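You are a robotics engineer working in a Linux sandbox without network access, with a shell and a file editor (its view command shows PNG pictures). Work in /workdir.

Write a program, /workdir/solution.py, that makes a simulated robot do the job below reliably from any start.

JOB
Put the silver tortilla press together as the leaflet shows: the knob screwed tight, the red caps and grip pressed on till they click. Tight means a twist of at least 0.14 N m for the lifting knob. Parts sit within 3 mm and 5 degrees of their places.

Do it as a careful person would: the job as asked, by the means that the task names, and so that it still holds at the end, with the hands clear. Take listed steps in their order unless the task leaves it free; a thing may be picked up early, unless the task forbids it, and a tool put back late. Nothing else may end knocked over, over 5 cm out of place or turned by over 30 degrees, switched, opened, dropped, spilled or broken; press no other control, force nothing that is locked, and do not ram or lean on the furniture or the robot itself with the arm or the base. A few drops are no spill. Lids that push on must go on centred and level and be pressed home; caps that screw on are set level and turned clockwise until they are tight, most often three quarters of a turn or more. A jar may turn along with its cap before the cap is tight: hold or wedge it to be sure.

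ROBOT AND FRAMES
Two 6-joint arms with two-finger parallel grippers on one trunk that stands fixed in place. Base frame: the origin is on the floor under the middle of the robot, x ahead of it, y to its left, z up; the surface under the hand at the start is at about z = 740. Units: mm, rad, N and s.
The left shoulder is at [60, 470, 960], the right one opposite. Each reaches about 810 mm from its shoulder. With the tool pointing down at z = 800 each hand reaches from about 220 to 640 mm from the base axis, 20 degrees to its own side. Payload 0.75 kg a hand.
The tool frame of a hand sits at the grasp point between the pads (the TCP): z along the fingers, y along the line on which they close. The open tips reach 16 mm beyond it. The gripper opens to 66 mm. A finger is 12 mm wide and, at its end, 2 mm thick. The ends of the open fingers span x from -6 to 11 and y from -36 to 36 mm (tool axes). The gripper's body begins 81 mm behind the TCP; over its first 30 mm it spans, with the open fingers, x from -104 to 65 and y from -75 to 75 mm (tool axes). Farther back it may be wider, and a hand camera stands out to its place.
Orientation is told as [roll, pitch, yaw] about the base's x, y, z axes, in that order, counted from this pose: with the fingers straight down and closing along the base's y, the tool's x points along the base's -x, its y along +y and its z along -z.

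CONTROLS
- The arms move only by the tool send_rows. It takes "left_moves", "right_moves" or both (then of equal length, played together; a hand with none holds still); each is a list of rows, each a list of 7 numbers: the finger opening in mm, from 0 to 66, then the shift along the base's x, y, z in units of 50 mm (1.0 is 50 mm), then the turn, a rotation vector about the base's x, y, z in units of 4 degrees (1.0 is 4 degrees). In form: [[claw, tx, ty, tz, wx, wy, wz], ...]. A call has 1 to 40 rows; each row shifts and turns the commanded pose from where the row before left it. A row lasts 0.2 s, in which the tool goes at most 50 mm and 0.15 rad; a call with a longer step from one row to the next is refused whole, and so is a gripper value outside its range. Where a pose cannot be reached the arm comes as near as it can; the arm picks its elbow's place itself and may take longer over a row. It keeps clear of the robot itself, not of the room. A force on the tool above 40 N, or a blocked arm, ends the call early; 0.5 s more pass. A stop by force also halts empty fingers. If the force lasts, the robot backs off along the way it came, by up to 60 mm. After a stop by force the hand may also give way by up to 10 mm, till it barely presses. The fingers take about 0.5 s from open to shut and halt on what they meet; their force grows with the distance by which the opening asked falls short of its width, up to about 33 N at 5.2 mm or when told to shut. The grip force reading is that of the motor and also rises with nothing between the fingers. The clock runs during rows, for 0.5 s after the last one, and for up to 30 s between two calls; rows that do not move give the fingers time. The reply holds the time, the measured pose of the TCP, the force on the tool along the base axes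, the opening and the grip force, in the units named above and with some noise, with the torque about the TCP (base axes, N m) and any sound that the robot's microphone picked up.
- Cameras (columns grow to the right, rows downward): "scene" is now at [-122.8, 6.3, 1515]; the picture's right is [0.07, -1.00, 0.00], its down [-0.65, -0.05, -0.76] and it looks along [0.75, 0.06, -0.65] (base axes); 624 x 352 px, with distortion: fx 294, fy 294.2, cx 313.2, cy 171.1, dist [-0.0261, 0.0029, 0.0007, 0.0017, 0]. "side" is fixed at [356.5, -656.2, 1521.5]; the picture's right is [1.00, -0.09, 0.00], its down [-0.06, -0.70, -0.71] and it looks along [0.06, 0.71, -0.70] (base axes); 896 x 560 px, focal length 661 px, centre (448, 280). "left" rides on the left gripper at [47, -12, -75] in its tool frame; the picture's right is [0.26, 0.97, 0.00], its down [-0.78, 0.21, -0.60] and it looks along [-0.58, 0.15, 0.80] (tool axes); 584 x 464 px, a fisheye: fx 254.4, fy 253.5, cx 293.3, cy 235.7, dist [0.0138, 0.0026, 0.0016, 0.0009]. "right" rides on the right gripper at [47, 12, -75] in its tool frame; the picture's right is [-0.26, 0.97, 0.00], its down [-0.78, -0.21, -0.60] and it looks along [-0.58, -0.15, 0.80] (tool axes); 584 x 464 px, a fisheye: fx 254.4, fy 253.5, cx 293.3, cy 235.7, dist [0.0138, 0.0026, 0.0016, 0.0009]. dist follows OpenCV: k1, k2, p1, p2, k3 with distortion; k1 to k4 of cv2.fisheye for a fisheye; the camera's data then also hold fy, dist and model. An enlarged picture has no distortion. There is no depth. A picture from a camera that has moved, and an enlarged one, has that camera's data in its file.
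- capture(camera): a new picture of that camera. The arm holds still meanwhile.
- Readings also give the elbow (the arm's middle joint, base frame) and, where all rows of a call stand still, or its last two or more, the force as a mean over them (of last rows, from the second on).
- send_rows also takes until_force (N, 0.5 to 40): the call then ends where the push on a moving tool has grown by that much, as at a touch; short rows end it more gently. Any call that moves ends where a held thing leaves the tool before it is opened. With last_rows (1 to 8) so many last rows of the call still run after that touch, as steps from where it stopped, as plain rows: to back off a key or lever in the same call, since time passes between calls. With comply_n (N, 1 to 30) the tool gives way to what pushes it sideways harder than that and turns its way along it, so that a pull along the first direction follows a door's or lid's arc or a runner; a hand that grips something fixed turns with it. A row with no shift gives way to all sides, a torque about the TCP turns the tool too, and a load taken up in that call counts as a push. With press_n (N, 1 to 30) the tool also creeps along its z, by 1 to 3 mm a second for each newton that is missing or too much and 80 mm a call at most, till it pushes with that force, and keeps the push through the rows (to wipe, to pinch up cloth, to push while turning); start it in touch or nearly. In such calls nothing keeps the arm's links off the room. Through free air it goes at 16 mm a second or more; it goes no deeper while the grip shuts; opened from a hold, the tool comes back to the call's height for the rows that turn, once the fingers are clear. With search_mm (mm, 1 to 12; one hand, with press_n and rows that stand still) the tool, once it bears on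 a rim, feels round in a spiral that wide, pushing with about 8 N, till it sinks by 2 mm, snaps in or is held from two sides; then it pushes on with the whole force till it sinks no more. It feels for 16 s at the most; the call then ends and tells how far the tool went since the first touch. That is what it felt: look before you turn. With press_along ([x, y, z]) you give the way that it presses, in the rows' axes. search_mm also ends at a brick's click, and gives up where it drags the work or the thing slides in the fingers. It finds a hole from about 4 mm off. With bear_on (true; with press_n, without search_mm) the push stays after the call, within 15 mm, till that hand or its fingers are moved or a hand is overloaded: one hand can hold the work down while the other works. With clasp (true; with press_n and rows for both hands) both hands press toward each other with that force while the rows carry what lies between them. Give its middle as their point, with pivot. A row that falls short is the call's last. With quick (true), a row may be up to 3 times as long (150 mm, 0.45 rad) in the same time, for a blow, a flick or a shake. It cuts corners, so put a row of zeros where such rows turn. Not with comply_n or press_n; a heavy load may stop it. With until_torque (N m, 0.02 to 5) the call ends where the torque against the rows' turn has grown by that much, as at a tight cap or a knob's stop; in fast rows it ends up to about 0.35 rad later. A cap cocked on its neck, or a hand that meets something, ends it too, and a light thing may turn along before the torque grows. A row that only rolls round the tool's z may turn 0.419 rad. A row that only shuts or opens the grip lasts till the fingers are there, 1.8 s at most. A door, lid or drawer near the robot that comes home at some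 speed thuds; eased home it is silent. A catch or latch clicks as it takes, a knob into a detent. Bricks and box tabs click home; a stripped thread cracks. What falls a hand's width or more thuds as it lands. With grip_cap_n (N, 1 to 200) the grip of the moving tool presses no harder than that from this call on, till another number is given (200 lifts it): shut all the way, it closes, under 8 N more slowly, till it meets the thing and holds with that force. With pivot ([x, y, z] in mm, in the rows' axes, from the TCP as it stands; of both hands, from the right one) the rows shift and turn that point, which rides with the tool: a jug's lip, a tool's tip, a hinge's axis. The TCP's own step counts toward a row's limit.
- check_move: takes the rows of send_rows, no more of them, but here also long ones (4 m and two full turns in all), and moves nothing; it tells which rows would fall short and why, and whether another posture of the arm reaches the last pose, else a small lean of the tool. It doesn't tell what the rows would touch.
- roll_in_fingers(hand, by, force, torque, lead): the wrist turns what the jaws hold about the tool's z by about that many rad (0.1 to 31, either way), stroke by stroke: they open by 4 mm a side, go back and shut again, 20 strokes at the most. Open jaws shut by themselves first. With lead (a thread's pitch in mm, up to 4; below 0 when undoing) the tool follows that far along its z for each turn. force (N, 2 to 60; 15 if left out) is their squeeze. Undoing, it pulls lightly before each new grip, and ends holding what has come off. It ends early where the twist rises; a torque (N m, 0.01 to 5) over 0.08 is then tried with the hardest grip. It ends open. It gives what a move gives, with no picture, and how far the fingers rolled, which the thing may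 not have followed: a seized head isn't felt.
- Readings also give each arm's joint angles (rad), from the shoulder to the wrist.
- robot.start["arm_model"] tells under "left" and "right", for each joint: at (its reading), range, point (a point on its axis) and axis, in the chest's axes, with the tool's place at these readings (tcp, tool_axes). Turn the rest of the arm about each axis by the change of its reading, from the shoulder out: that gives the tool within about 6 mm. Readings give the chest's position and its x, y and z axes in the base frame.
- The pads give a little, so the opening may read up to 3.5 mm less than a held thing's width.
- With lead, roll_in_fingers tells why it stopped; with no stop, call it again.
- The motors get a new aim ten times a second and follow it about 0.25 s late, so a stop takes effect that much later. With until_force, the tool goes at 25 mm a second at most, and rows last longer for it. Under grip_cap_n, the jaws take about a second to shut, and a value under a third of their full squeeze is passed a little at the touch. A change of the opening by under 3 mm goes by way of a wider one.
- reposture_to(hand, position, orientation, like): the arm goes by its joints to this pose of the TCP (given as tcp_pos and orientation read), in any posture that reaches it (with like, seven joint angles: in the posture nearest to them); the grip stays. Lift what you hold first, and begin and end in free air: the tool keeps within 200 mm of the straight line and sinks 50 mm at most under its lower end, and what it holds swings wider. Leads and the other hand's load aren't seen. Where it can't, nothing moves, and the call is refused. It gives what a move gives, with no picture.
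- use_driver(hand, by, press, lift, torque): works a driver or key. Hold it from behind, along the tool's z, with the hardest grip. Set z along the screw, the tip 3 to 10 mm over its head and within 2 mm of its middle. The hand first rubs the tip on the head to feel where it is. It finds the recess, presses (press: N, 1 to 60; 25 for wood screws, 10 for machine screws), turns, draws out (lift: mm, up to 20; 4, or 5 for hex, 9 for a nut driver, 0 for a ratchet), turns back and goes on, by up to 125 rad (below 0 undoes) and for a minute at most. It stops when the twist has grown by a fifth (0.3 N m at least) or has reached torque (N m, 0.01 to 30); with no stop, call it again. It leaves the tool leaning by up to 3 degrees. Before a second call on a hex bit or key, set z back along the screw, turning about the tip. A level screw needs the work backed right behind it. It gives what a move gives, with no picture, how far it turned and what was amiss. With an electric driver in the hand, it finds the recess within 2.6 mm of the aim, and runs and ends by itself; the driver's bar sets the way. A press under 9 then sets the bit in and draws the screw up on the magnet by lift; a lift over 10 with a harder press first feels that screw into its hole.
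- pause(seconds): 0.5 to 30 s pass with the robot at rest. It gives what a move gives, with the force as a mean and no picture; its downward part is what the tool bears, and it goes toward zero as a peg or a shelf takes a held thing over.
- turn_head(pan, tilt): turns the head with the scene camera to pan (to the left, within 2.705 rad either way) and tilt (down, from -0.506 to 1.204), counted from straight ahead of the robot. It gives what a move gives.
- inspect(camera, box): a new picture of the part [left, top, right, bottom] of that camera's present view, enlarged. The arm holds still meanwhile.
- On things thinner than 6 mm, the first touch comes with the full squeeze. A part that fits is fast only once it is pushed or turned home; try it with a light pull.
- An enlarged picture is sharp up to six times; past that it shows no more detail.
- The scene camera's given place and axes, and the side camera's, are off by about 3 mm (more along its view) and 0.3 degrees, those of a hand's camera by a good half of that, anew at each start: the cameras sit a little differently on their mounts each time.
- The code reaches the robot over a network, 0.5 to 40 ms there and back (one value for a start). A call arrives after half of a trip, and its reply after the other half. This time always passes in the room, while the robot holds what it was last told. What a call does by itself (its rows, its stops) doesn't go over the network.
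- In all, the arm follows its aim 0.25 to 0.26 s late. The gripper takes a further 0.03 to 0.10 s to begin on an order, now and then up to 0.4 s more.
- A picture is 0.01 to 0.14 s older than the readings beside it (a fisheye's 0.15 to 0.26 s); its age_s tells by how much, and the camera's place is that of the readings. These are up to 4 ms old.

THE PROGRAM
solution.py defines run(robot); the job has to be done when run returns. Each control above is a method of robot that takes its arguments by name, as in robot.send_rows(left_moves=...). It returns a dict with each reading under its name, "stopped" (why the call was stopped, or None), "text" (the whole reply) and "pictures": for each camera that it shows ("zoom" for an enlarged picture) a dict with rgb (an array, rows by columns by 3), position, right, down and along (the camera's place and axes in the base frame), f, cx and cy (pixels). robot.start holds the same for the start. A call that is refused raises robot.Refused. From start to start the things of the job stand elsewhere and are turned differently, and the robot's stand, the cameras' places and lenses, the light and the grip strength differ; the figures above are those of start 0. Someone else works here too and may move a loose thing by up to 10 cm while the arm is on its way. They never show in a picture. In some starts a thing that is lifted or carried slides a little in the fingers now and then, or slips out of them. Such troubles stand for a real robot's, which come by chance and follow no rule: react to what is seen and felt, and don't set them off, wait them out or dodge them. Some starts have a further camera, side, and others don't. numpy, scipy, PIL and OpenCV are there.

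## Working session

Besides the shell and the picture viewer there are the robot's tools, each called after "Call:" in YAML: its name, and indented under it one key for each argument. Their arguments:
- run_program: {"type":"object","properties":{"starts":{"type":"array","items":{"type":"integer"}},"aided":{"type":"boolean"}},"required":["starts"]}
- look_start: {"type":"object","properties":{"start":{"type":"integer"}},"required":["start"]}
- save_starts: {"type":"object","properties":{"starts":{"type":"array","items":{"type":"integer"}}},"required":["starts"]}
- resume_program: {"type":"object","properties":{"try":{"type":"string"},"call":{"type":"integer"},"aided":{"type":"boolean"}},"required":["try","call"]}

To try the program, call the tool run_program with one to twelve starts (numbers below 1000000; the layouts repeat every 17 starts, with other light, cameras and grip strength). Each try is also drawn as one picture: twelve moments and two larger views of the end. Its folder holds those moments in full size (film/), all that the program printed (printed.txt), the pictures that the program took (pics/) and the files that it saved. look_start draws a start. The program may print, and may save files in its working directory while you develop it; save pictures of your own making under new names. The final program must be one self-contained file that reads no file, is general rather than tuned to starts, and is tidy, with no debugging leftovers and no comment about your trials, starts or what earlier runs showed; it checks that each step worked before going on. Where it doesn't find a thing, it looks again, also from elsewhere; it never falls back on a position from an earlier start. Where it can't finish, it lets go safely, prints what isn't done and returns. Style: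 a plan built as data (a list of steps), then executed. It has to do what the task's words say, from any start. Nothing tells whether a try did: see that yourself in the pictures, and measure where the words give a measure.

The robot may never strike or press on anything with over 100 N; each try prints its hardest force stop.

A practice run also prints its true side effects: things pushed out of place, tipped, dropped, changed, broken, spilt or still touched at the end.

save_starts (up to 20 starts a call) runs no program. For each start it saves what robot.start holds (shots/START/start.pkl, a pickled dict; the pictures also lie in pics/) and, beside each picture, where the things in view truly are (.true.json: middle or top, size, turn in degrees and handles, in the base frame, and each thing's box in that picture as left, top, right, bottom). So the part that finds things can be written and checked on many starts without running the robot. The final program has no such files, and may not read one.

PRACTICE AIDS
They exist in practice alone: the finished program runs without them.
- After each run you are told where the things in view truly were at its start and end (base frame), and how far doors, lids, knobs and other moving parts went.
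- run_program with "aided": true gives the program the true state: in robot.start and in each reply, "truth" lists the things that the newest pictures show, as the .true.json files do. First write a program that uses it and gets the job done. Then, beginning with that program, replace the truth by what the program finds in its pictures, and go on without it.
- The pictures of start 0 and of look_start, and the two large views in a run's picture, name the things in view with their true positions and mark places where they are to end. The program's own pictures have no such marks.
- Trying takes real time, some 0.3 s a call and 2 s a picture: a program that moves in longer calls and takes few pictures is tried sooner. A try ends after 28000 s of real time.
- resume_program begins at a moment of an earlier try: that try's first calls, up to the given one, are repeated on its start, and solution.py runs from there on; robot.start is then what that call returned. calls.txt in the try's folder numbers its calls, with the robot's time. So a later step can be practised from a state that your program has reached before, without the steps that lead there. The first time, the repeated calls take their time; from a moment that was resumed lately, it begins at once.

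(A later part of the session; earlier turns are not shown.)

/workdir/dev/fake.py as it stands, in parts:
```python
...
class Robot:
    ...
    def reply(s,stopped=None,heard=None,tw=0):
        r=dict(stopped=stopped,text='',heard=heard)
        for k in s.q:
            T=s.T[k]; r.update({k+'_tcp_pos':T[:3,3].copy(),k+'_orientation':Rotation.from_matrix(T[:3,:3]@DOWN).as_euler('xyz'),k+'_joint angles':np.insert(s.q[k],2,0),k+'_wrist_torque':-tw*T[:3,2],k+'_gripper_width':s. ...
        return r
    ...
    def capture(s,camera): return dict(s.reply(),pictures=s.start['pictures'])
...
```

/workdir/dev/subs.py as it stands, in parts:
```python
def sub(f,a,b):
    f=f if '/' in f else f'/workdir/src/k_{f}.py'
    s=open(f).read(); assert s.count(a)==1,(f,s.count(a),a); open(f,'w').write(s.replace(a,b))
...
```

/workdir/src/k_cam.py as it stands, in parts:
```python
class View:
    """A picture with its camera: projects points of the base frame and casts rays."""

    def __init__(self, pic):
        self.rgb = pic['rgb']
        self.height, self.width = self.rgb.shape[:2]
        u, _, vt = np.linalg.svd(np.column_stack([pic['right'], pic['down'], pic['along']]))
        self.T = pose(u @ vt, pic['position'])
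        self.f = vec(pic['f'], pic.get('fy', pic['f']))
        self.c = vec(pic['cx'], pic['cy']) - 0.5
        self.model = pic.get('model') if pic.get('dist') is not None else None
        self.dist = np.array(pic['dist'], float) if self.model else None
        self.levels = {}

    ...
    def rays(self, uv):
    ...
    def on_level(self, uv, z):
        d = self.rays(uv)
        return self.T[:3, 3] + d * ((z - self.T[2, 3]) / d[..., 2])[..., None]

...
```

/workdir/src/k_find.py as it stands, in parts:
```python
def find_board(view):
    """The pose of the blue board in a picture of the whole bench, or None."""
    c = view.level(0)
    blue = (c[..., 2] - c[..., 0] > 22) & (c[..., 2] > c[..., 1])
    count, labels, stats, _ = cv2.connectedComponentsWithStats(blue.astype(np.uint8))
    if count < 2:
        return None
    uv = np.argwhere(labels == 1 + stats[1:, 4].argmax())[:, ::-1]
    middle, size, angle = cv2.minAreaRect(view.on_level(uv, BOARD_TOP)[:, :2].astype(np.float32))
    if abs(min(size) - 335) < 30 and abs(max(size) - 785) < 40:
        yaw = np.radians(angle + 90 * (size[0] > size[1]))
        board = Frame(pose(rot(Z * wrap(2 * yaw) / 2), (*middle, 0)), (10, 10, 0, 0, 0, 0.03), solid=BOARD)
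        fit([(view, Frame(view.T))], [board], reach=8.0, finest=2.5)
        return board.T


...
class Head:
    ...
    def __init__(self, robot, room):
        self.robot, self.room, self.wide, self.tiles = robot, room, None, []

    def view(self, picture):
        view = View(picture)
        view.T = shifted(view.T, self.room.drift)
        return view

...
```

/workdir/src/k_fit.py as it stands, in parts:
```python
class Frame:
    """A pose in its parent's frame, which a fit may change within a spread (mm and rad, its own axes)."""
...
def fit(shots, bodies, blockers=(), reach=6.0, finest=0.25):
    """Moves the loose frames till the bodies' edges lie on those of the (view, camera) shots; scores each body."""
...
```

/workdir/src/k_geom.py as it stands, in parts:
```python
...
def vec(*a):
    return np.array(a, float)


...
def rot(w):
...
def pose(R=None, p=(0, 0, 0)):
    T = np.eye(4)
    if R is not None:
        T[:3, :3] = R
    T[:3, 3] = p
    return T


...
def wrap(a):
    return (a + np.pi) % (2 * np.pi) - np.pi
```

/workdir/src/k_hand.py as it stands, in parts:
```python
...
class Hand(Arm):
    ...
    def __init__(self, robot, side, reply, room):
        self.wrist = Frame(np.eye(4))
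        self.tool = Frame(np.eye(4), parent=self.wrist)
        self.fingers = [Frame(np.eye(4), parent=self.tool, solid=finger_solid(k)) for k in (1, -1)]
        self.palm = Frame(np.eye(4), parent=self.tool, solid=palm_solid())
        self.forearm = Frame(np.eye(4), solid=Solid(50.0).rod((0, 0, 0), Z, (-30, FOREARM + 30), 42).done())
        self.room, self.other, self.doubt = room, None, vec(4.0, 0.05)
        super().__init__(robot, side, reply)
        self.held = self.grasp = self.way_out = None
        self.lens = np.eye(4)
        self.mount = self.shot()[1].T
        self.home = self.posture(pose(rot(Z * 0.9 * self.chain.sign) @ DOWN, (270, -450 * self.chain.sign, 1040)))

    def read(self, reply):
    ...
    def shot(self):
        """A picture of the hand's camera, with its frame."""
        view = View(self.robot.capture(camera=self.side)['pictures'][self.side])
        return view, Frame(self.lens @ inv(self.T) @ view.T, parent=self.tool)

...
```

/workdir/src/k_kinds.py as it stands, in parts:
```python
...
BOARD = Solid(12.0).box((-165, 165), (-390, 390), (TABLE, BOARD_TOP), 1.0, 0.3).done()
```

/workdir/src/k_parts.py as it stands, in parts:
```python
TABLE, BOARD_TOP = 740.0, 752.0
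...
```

View /workdir/pics/a.png

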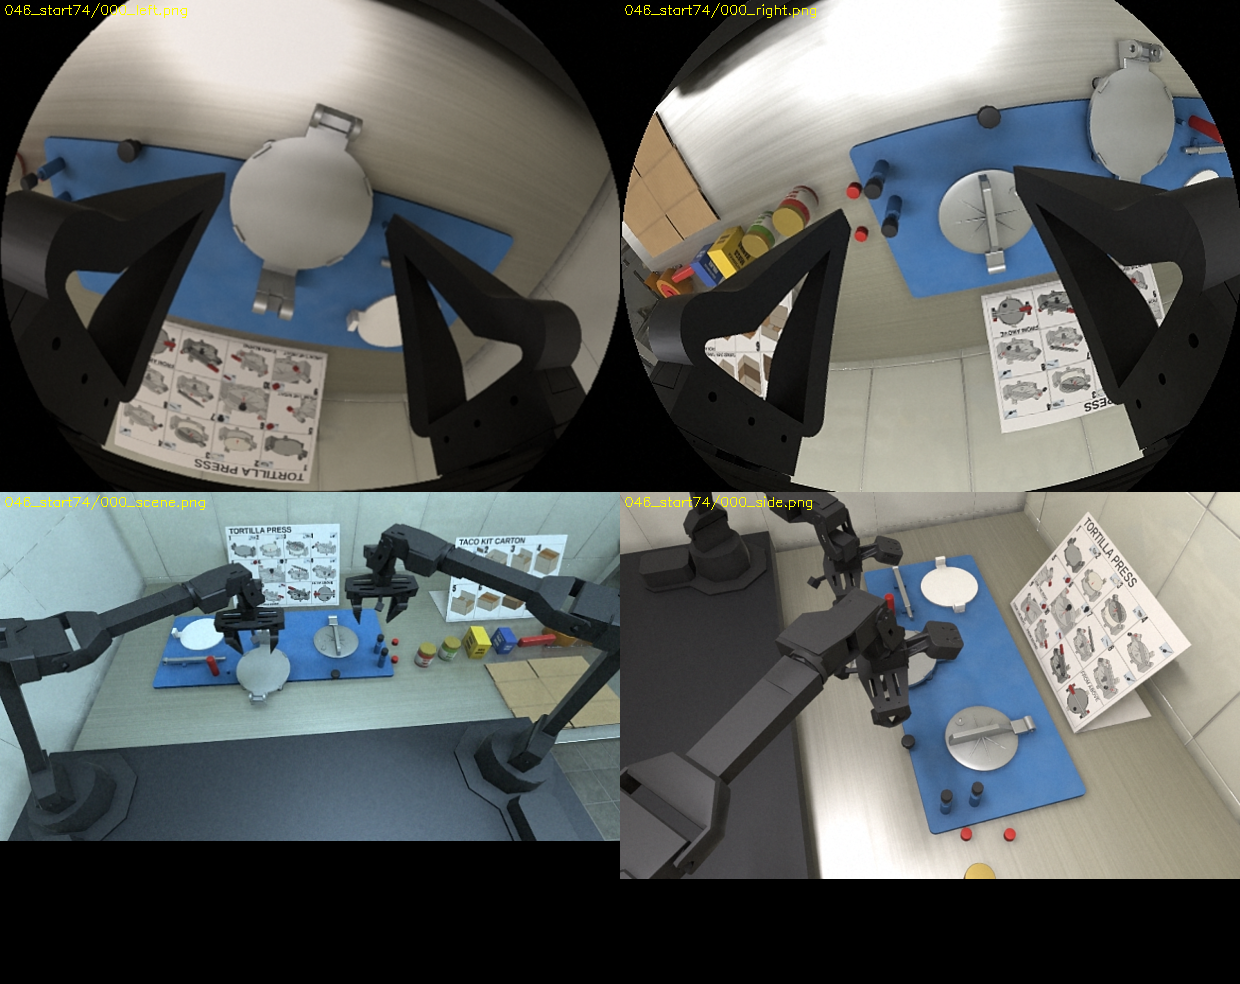

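```bash
cd /workdir; cat dev/subs.py; cat > /tmp/e1.py <<'E'
exec(open('/workdir/dev/subs.py').read())
sub('cam','''class View:
    """A picture with its camera: projects points of the base frame and casts rays."""

    def __init__(self, pic):
        self.rgb = pic['rgb']
''','''BENCH_TINT = vec(1.03, 1.0, 0.87)


def white_balance(pic):
    """The gains that take a camera's colour cast away, from a picture that is mostly bench and wall."""
    c = cv2.blur(pic['rgb'], (5, 5)).reshape(-1, 3).astype(float)
    c = c[(c.min(1) > 50) & (c.max(1) < 240) & (c.max(1) < 1.7 * c.min(1))]
    return BENCH_TINT / np.median(c / c[:, 1:2], 0) if len(c) > 1000 else np.ones(3)


class View:
    """A picture with its camera: projects points of the base frame and casts rays."""

    def __init__(self, pic, gains=1.0):
        self.rgb = np.minimum(pic['rgb'] * gains, 255).astype(np.uint8)
''')
sub('find','''    count, labels, stats, _ = cv2.connectedComponentsWithStats(blue.astype(np.uint8))
    if count < 2:
        return None
    uv = np.argwhere(labels == 1 + stats[1:, 4].argmax())[:, ::-1]
    middle, size, angle = cv2.minAreaRect(view.on_level(uv, BOARD_TOP)[:, :2].astype(np.float32))
    if abs(min(size) - 335) < 30 and abs(max(size) - 785) < 40:
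        yaw = np.radians(angle + 90 * (size[0] > size[1]))
        board = Frame(pose(rot(Z * wrap(2 * yaw) / 2), (*middle, 0)), (10, 10, 0, 0, 0, 0.03), solid=BOARD)
        fit([(view, Frame(view.T))], [board], reach=8.0, finest=2.5)
        return board.T
''','''    _, labels, stats, _ = cv2.connectedComponentsWithStats(blue.astype(np.uint8))
    for label in 1 + np.argsort(-stats[1:, 4])[:3]:
        uv = np.argwhere(labels == label)[:, ::-1]
        middle, size, angle = cv2.minAreaRect(view.on_level(uv, BOARD_TOP)[:, :2].astype(np.float32))
        if abs(min(size) - 335) < 30 and abs(max(size) - 785) < 40:
            yaw = np.radians(angle + 90 * (size[0] > size[1]))
            board = Frame(pose(rot(Z * wrap(2 * yaw) / 2), (*middle, 0)), (10, 10, 0, 0, 0, 0.03), solid=BOARD)
            fit([(view, Frame(view.T))], [board], reach=8.0, finest=2.5)
            return board.T
''')
sub('find','''        self.robot, self.room, self.wide, self.tiles = robot, room, None, []

    def view(self, picture):
        view = View(picture)
''','''        self.robot, self.room, self.wide, self.tiles = robot, room, None, []
        self.gains = white_balance(robot.start['pictures']['scene'])

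    def view(self, picture):
        view = View(picture, self.gains)
''')
sub('hand','''        self.lens = np.eye(4)
        self.mount''','''        self.lens, self.gains = np.eye(4), white_balance(reply['pictures'][side])
        self.mount''')
sub('hand',"View(self.robot.capture(camera=self.side)['pictures'][self.side])","View(self.robot.capture(camera=self.side)['pictures'][self.side], self.gains)")
E
python /tmp/e1.py; cat dev/fake.py; cat dev/lib.py; cat src/k_room.py
```

```text
def sub(f,a,b):
    f=f if '/' in f else f'/workdir/src/k_{f}.py'
    s=open(f).read(); assert s.count(a)==1,(f,s.count(a),a); open(f,'w').write(s.replace(a,b))
def cut(f,a,b,new):
    """replaces from a up to (not including) b; b None = end of file"""
    f=f if '/' in f else f'/workdir/src/k_{f}.py'
    s=open(f).read(); i=s.index(a); j=len(s) if b is None else s.index(b,i+1); open(f,'w').write(s[:i]+new+s[j:])
"""Kinematic dry run: python3 dev/fake.py N..."""
import sys,pickle,time,os,traceback
os.environ['OMP_NUM_THREADS']='1'
for m in 'geom cam solid fit kin arm parts kinds room hand find look plan haul job steps'.split():
    exec(compile(open(f'/workdir/src/k_{m}.py').read(),f'/workdir/src/k_{m}.py','exec'))
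np.set_printoptions(precision=0,suppress=True,linewidth=200)
def where(T):
    tilt=np.degrees(np.arccos(np.clip(T[2,2],-1,1))); a=T[:3,2] if 45<tilt<135 else T[:3,0]
    return f'({T[0,3]:.0f},{T[1,3]:.0f},{np.degrees(np.arctan2(a[1],a[0])):.0f}'+(f' t{tilt:.0f})' if tilt>15 else ')')
class Robot:
    class Refused(Exception): pass
    def __init__(s,n):
        s.n=n; s.lay=pickle.load(open(f'/workdir/dev/lay/{n}.pkl','rb')); st=pickle.load(open(f'/workdir/shots/{n}/start.pkl','rb'))
        s.q={k:np.delete(st[k+'_joint angles'],2) for k in('left','right')}; s.ch={k:Chain(k) for k in s.q}; s.w={k:66. for k in s.q}
        s.T={k:s.ch[k].forward(s.q[k]) for k in s.q}; s.clock=0; s.turned=0; s.looks=0
        s.start=dict(s.reply(),pictures=st['pictures'])
    def reply(s,stopped=None,heard=None,tw=0):
        r=dict(stopped=stopped,text='',heard=heard)
        for k in s.q:
            T=s.T[k]; r.update({k+'_tcp_pos':T[:3,3].copy(),k+'_orientation':Rotation.from_matrix(T[:3,:3]@DOWN).as_euler('xyz'),k+'_joint angles':np.insert(s.q[k],2,0),k+'_wrist_torque':-tw*T[:3,2],k+'_gripper_width':s.w[k]})
        return r
    def reposture_to(s,**k): return s.reply()
    def capture(s,camera): return dict(s.reply(),pictures=s.start['pictures'])
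    def pause(s,seconds): s.clock+=seconds; return s.reply()
    def send_rows(s,left_moves=None,right_moves=None,until_torque=None,**o):
        heard=None
        for k,rows,h in zip(('left','right'),(left_moves,right_moves),JOB.hands):
            if rows is None: continue
            assert len(rows)<=40
            s.clock+=.2*len(rows)+.5
            s.q[k]=h.aim.copy(); s.T[k]=s.ch[k].forward(s.q[k]); s.w[k]=rows[-1][0] or h.grasp.width
            if norm(h.exert)>8 and left_moves and right_moves: heard='snap'
        if until_torque: s.turned+=1
        return s.reply('torque' if until_torque and s.turned>7 else None,heard,0.3*(s.turned>7))
BAND*=0
def look(hands,parts,span=NEAR):
    hands[0].robot.looks+=len(hands); hands[0].robot.clock+=.5
    for p in hands[0].room.parts:
        p.score=0.8
        if isinstance(p.parent,Part) and p.seat: p.T=p.seat.T
def check_stance(*a): pass
def survey(job):
    job.go_home()
    if not job.base.found:
        job.room.lay_out(job.robot.lay[0])
        for p,(n,T) in zip(job.room.parts,job.robot.lay[1]): p.T,p.found=T,True
Job.survey=survey
_init=Job.__init__
def init(s,r):
    global JOB; JOB=s; _init(s,r)
Job.__init__=init
OUT=[]
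def say(t): OUT.append(t)
_pick,_put,_own,_leave,_ct,_rec,_draw,_rel=pick,put,own,Fitting.leave,carry_through,Job.recover,draw,release
def own(h,p,hold): say(f'\n   {h.side[0].upper()} {p.name[:5]}{where(p.world)} s{hold.grasp.slant} c{hold.cost:.1f}'); _own(h,p,hold)
def draw(h,poses,f): _draw(h,poses,f); say(f' drag{where(h.held.world)}'+'^'*bool(h.exert[2]>5))
def put(h,T): say(f' ->{where(T)}'); _put(h,T)
def leave(s): say(f' =>c{s.hold.cost:.1f}'+(f' rho{s.hand.chain.leverage(s.hand.now):.0f}' if s.part.kind is UPPER else '')+' w'*(len(s.eyes)>1)); _leave(s)
Fitting.leave=leave
_push=Fitting.push
Fitting.push=lambda s,p,roll=0.: _push(s,(p[0],p[1],max(p[2],0)),roll)
Arm.band=lambda s,q: np.zeros(6)
_ins=Fitting.insert
Fitting.insert=lambda s,d: (_ins(s,d),s.push((0,0,0)))
_chk=check
def _check(job,seat):
    l=job.seated(LEVER_SEAT); l.T=l.T@pose(rot(Z*0.03)); _lt=lies_true; n=[0]
    def once(p,a): n[0]+=1; return n[0]>1
    globals()['lies_true']=once
    try: _chk(job,seat)
    finally: globals()['lies_true']=_lt
PLAN[-1]=(PLAN[-1][0],_check,PLAN[-1][2])
_str=straighten
def straighten(h,p,hold): say(f' [{h.side[0]} {p.name} y{hold.grasp.T[1,3]:.0f} s{hold.grasp.slant} c{hold.cost:.1f}]'); _str(h,p,hold)
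def rec(s):
    if sys.exc_info()[1]:
        say('\n !!! '+str(sys.exc_info()[1])+' @ '+' '.join(f'{f.name}:{f.lineno}' for f in traceback.extract_tb(sys.exc_info()[2])[1:]))
        pickle.dump([(p.world,p.seat and SEATS.index(p.seat)) for p in s.room.parts]+[(h.q,h.width,h.claw) for h in s.hands],open(f'/tmp/fail{s.robot.n}.pkl','wb'))
        raise SystemExit
    _rec(s)
Job.recover=rec
def failed(n):
    job=Job(Robot(n)); job.survey(); st=pickle.load(open(f'/tmp/fail{n}.pkl','rb'))
    for p,(T,i) in zip(job.room.parts,st): p.T,p.seat=T,None if i is None else SEATS[i]
    for p in job.room.parts:
        if p.seat not in (None,BASE_SEAT): p.attach(job.seated(p.seat.on))
    for h,(q,w,c) in zip(job.hands,st[-2:]): job.robot.q[h.side]=q; job.robot.T[h.side]=h.chain.forward(q); job.robot.w[h.side]=w; h.claw=c
    for h in job.hands: h.read(job.robot.reply()); h.rest()
    return job
if __name__=='__main__':
  for n in map(int,sys.argv[1:]):
    r=Robot(n); t0=time.time(); del OUT[:]
    try: run(r)
    except SystemExit: pass
    except Exception: say(traceback.format_exc())
    print(f'== {n}: cpu {time.time()-t0:.0f} sim {r.clock:.0f} looks {r.looks}',''.join(OUT).replace('\n   ',' | '),flush=True)
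import json,glob,pickle,sys,os
for _f in os.environ.get('MODS','k_geom k_cam k_solid k_fit').split():
    exec(compile(open(f'/workdir/src/{_f}.py').read(),_f,'exec'))
def load(f):
    d=json.load(open(f.replace('.png','.json'))); d['rgb']=cv2.imread(f)[:,:,::-1].copy(); return View(d)
def zooms(run): return sorted(glob.glob(f'/workdir/runs/{run}/pics/*zoom.png'))
def truth(s):
    th={}
    for f in glob.glob(f'/workdir/shots/{s}/pics/*.true.json'):
        for t in json.load(open(f))['things']:
            if 'yaw' in t: th[(t['name'],tuple(t['centre']))]=t
    return [th[k] for k in sorted(th)]
def plane_img(v,T,o,a,b,ra,rb,s=4,grid=10):
    A,B=np.meshgrid(np.arange(ra[0],ra[1],1/s),np.arange(rb[1],rb[0],-1/s))
    P=apply(T,np.array(o)+A[...,None]*a+B[...,None]*b)
    im=v.sample(v.rgb,v.project(P))[:,:,::-1].copy()
    for x in range(int(np.ceil(ra[0]/grid))*grid,int(ra[1]),grid):
        for y in range(int(np.ceil(rb[0]/grid))*grid,int(rb[1]),grid):
            cv2.circle(im,(int((x-ra[0])*s),int((rb[1]-y)*s)),1,(0,255,255),-1)
        if x%(2*grid)==0: cv2.putText(im,str(x),(int((x-ra[0])*s)-8,10),0,0.35,(0,255,255),1)
    for y in range(int(np.ceil(rb[0]/grid))*grid,int(rb[1]),grid):
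        if y%(2*grid)==0: cv2.putText(im,str(y),(0,int((rb[1]-y)*s)+3),0,0.35,(0,255,255),1)
    return im
def save(ims,name='a',axis=0):
    if axis==0:
        W=max(i.shape[1] for i in ims); im=np.vstack([np.pad(i,((0,2),(0,W-i.shape[1]),(0,0))) for i in ims])
    else:
        H=max(i.shape[0] for i in ims); im=np.hstack([np.pad(i,((0,H-i.shape[0]),(0,2),(0,0))) for i in ims])
    cv2.imwrite(f'/workdir/pics/{name}.png',im); return im
def overlay(v,cam,bodies,blockers=(),k=1.0,crop=False,cols=((0,255,255),(0,255,0),(255,0,255),(255,255,0),(0,128,255))):
    im=cv2.resize(v.rgb[:,:,::-1],None,fx=k,fy=k,interpolation=cv2.INTER_CUBIC); al=[]
    for i,b in enumerate(bodies):
        q=visible_edges(v,cam,b,list(bodies)+list(blockers))[0]
        if len(q):
            uv=(v.pixels(q)+0.5)*k-0.5; al.append(uv)
            for u in uv: cv2.circle(im,(int(round(u[0]*16)),int(round(u[1]*16))),14,cols[i%len(cols)],-1,cv2.LINE_AA,4)
    if crop and al:
        uv=np.vstack(al); a=np.maximum(uv.min(0)-25,0).astype(int); b=(uv.max(0)+25).astype(int); im=im[a[1]:b[1],a[0]:b[0]]
    return im
def fitparams(build,P,free,items,reaches=(2,1,0.6,0.4,0.3,0.25,0.25),sig=1.5):
    """items: list of (view,camFrame,bodyFrame[,blockers]); shared shape parameters."""
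    P=dict(P); P0=dict(P)
    for reach in reaches:
        S=build(**P); Ss=[]
        for k in free:
            S2=build(**{**P,k:P[k]+1e-3}); assert S2.every.shape==S.every.shape,k
            S2.edges=S2.every[S.keep]; Ss.append(S2)
        frames=list(dict.fromkeys(f for it in items for x in it[1:3] for f in x.loose()))
        n=6*len(frames); data=[]
        for it in items:
            v,c,b=it[:3]; b.solid=S; bl=list(it[3]) if len(it)>3 else []
            m=Match(v,c,b,[b]+bl,reach)
            if not len(m.local): continue
            eye=apply(inv(b.world),c.world[:3,3]); e=S.outline(eye)
            from scipy.spatial import cKDTree
            idx=cKDTree(e[:,:3]).query(m.local)[1]
            D=np.stack([(S2.outline(eye)[idx,:3]-e[idx,:3])/1e-3 for S2 in Ss],-1); D[np.abs(D)>20]=0
            data.append((m,D))
        for _ in range(5):
            pr=np.concatenate([np.maximum(f.spread,1e-5) for f in frames]+[np.full(len(free),sig)])**-2.
            H=np.diag(pr); g=-pr*np.concatenate([f.moved() for f in frames]+[[P[k]-P0[k] for k in free]])
            for m,D in data:
                gap,trust,slope,sigma,_=m.pull(reach)
                J=np.hstack([m.rows(slope,frames),np.einsum('nc,nck->nk',slope@(inv(m.camera.world)@m.body.world)[:3,:3],D)])
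                w=trust/(2*sigma)**2; H+=(J.T*w)@J; g+=(J.T*w)@gap
            d=np.linalg.solve(H,g)
            for f,x in zip(frames,d[:n].reshape(-1,6)): f.T=f.T@pose(rot(x[3:]),x[:3])
            for k,x in zip(free,d[n:]): P[k]+=x
            for m,D in data: m.local=m.local+D@d[n:]
    sd=np.sqrt(np.diag(np.linalg.inv(H)))[n:]
    print('  '.join(f'{k}={P[k]:.2f}({s:.2f})' for k,s in zip(free,sd)))
    S=build(**P)
    for it in items: it[2].solid=S
    return P
def tpose(t,dz=None):
    return pose(rot(Z*np.radians(t['yaw'])),(t['centre'][0],t['centre'][1],t['foot_top_z'][0]))
def balls(xs, ys, zs, r):
    """Spheres (x, y, z, r) that fill a box."""
    def spread(a, b):
        return np.linspace(a + r, b - r, int(np.ceil((b - a - 2 * r) / (1.4 * r) + 0.9))) if b - a > 2 * r else [(a + b) / 2]
    return [(x, y, z, r) for x in spread(*xs) for y in spread(*ys) for z in spread(*zs)]


def as_spheres(points, r):
    return np.c_[points, np.full(len(points), r)]


def finger_balls():
    found = []
    for z, r in ((15.5, 1.5), (11, 2), (5, 2.7), (-2, 3.6), (-11, 4.8), (-22, 6.2), (-35, 7.8), (-50, 10), (-66, 12)):
        s = min((17 - z) / 67, 1)
        found += balls((-4.5 - 24.5 * s, 6 + 22 * s), (r + 5.7 * s,) * 2, (z, z), r)
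    return np.array(found)


FINGER = finger_balls()
PALM = np.array(balls((-24, 34), (-77, 77), (-102, -76), 13) + balls((-112, -63), (-24, 24), (-142, -93), 12)
                + [(0, 0, z, 34) for z in (-130, -165, -200)] + [(-48, 0, -122, 18)]) + (0, 0, 0, 6)


class Thing(Frame):
    """A part of the job or a piece of the room, at its pose in the room, in a hand or on another part."""

    def __init__(self, name, solid, T=np.eye(4), parent=None):
        super().__init__(T, parent=parent, solid=solid)
        self.name = name

    def attach(self, parent, T=None):
        if T is None:
            T = self.world if parent is None else inv(parent.world) @ self.world
        self.T, self.parent = pose(rot(rotvec(T[:3, :3])), T[:3, 3]), parent

    def rides_on(self, frame):
        return self.parent is frame or (isinstance(self.parent, Thing) and self.parent.rides_on(frame))


def gap_to(spheres, obstacles, enough=60.0):
    """The least distance between the spheres and the (inverse pose, solid) obstacles."""
    gap = enough
    for back, solid in obstacles:
        p = apply(back, spheres[:, :3])
        near = np.maximum(solid.low - p, p - solid.high).max(1) < gap + spheres[:, 3]
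        if near.any():
            gap = min(gap, (-solid.depth(p[near]) - spheres[near, 3]).min())
    return gap


def gap_between(a, b):
    return (cdist(a[:, :3], b[:, :3]) - a[:, 3:] - b[:, 3]).min()


class Part(Thing):
    def __init__(self, kind):
        super().__init__(kind.name, kind.solid)
        self.kind, self.seat, self.missed = kind, None, []
        self.found = self.seen_close = self.fast = False

    @property
    def root(self):
        return self.parent.root if isinstance(self.parent, Part) else self

    @property
    def middle(self):
        return apply(self.world, self.solid.centre)

    def points(self, T=None):
        return apply(self.world if T is None else T, self.kind.points)


def shadow(*points):
    """The convex patch of the floor under the points."""
    return cv2.convexHull(np.vstack(points)[:, :2].astype(np.float32))


def below(spheres, height):
    """The middles of the spheres that reach below a height, or else of the lowest ones."""
    bottoms = spheres[:, 2] - spheres[:, 3]
    return spheres[bottoms < max(height, bottoms.min() + 10), :3]


def apart(zone, points):
    """The least distance of the points from a list of patches; negative within one."""
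    return min([-cv2.pointPolygonTest(patch, (float(x), float(y)), True) for patch in zone for x, y, _ in points] + [1e3])


class Room:
    """Everything that the hands must keep clear of."""

    def __init__(self):
        self.table = Thing('table', block((0, 1200), (-1500, 1500), (600, TABLE)))
        trunk = Solid(300.0).box((-400, 192), (-900, 900), (600, 840)).box((-400, -10), (-250, 250), (840, 1800))
        for y in (-470, 470):
            trunk.rod((60, y, 0), Z, (840, 1000), 70)
        self.trunk = Thing('trunk', trunk.done())
        self.fixed = [self.table, self.trunk]
        self.board = Thing('board', BOARD)
        self.sockets = Thing('sockets', Solid(300.0), parent=self.board)
        for x in (-125, -65):
            self.sockets.solid.rod((x, -350, 0), Z, (BOARD_TOP, 796), 10.5)
        for y in (200, 300):
            self.sockets.solid.box((-92, -58), (y - 7, y + 7), (BOARD_TOP, 762))
        self.sockets.solid.rod((-124, 154, 0), Z, (BOARD_TOP, 772), 7).done()
        self.parts, self.drift, self.doubt, self.latched = [], np.zeros(3), 9.0, False

    def hear(self, sounds):
        """A part snaps as it goes home, and pops as it comes out again."""
        home, out = max(sounds.rfind('snap'), sounds.rfind('click')), sounds.rfind('pop')
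        self.latched = self.latched if home == out else home > out

    def lay_out(self, T):
        """T: the middle of the board at floor level, y along its length. The rest of the bench is laid out by it."""
        self.board.T = T
        leaflet = Solid(300.0).prism((-205, 205), [(-180, TABLE), (-375, TABLE), (-375, 1040), (-345, 1040)], T=turn(90))
        self.fixed[2:] = [self.board, self.sockets] + [Thing(name, solid, np.eye(4), self.board) for name, solid in (
            ('leaflet', leaflet.done()),
            ('wall', block((-800, 600), (585, 900), (0, 2000))), ('back wall', block((380, 900), (-2000, 900), (0, 2000))),
            ('jars', block((-158, -58), (-630, -460), (TABLE, 822))), ('boxes', block((-400, 200), (-1200, -615), (TABLE, 900))))]

    def shift(self, d):
        """Moves the board and all that stands loose to where the hands see them."""
        self.drift, self.doubt = self.drift + d, max(0.7 * self.doubt, 2.5)
        for thing in [self.board] + [p for p in self.parts if p.parent is None]:
            thing.T = shifted(thing.T, d)

    def obstacles(self, *without):
        """All but the given things and what rides on them."""
        return [(inv(t.world), t.solid) for t in self.fixed + [p for p in self.parts if p.found]
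                if not any(t is w or t.rides_on(w) for w in without)]

    def riders(self, part):
        """(pose on the part, solid) of what rides on it."""
        return [(inv(part.world) @ p.world, p.solid) for p in self.parts if p.rides_on(part)]

    def holders(self, kind):
        """The poses in which the board's sockets and rests hold a part of this kind."""
        poses = {PIN: [pose(None, (x, -350, BOARD_TOP)) for x in (-125, -65)],
                 LEVER: [pose(rot(Z * a), (-75, 266 - 94.5 * np.cos(a), 770)) for a in (np.pi, 0)]}
        return [self.board.T @ T for T in poses.get(kind, [])]

    def in_holder(self, kind, T):
        return any(norm(H[:3, 3] - T[:3, 3]) < 14 for H in self.holders(kind))

    def inward(self, p):
        """How far points lie within the board's edge."""
        return (vec(165, 390) - np.abs(apply(inv(self.board.T), p)[..., :2])).min(-1)

    def on_floor(self, p, radius=0.0):
        """The points of the board or the table under the given ones."""
        return p * (1, 1, 0) + np.where(self.inward(p) > -radius, BOARD_TOP, TABLE)[..., None] * Z

    def places(self, step):
        """A grid over the part of the bench where things of the job may lie."""
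        p = apply(self.board.T, grid(X, Y, 570, step))
        x, y, _ = apply(inv(self.board.T), p).T
        return self.on_floor(p[(p[:, 0] > 190) & (x < 215) & (y < 540)])

    def settled(self, kind, T):
        """The pose in which a part at T would rest across the board's edge; None if it does not lie across it."""
        p, middle = apply(T, kind.points), apply(T, kind.solid.centre)
        floor = self.on_floor(p)[:, 2]
        if np.ptp(floor):
            arms = np.c_[(p - middle)[:, :2], np.ones(len(p))]
            lift = linprog(Z, -arms, p[:, 2] - floor, bounds=[(-0.3, 0.3), (-0.3, 0.3), (None, None)]).x
            return pose(rot(np.cross(lift, Z)), middle + lift * Z) @ shifted(T, -middle)

    def standing(self, T):
        """The base's pose with its feet down, as seen from above the same."""
        flat = pose(rot(Z * np.arctan2(T[1, 0], T[0, 0])), T[:3, 3] * (1, 1, 0))
        z = self.on_floor(apply(flat, FEET), 7.0)[:, 2]
        slope = z @ FEET / (4 * 56 ** 2)
        return shifted(flat @ pose(rot(np.cross(slope, Z))), z.mean() * Z)
```

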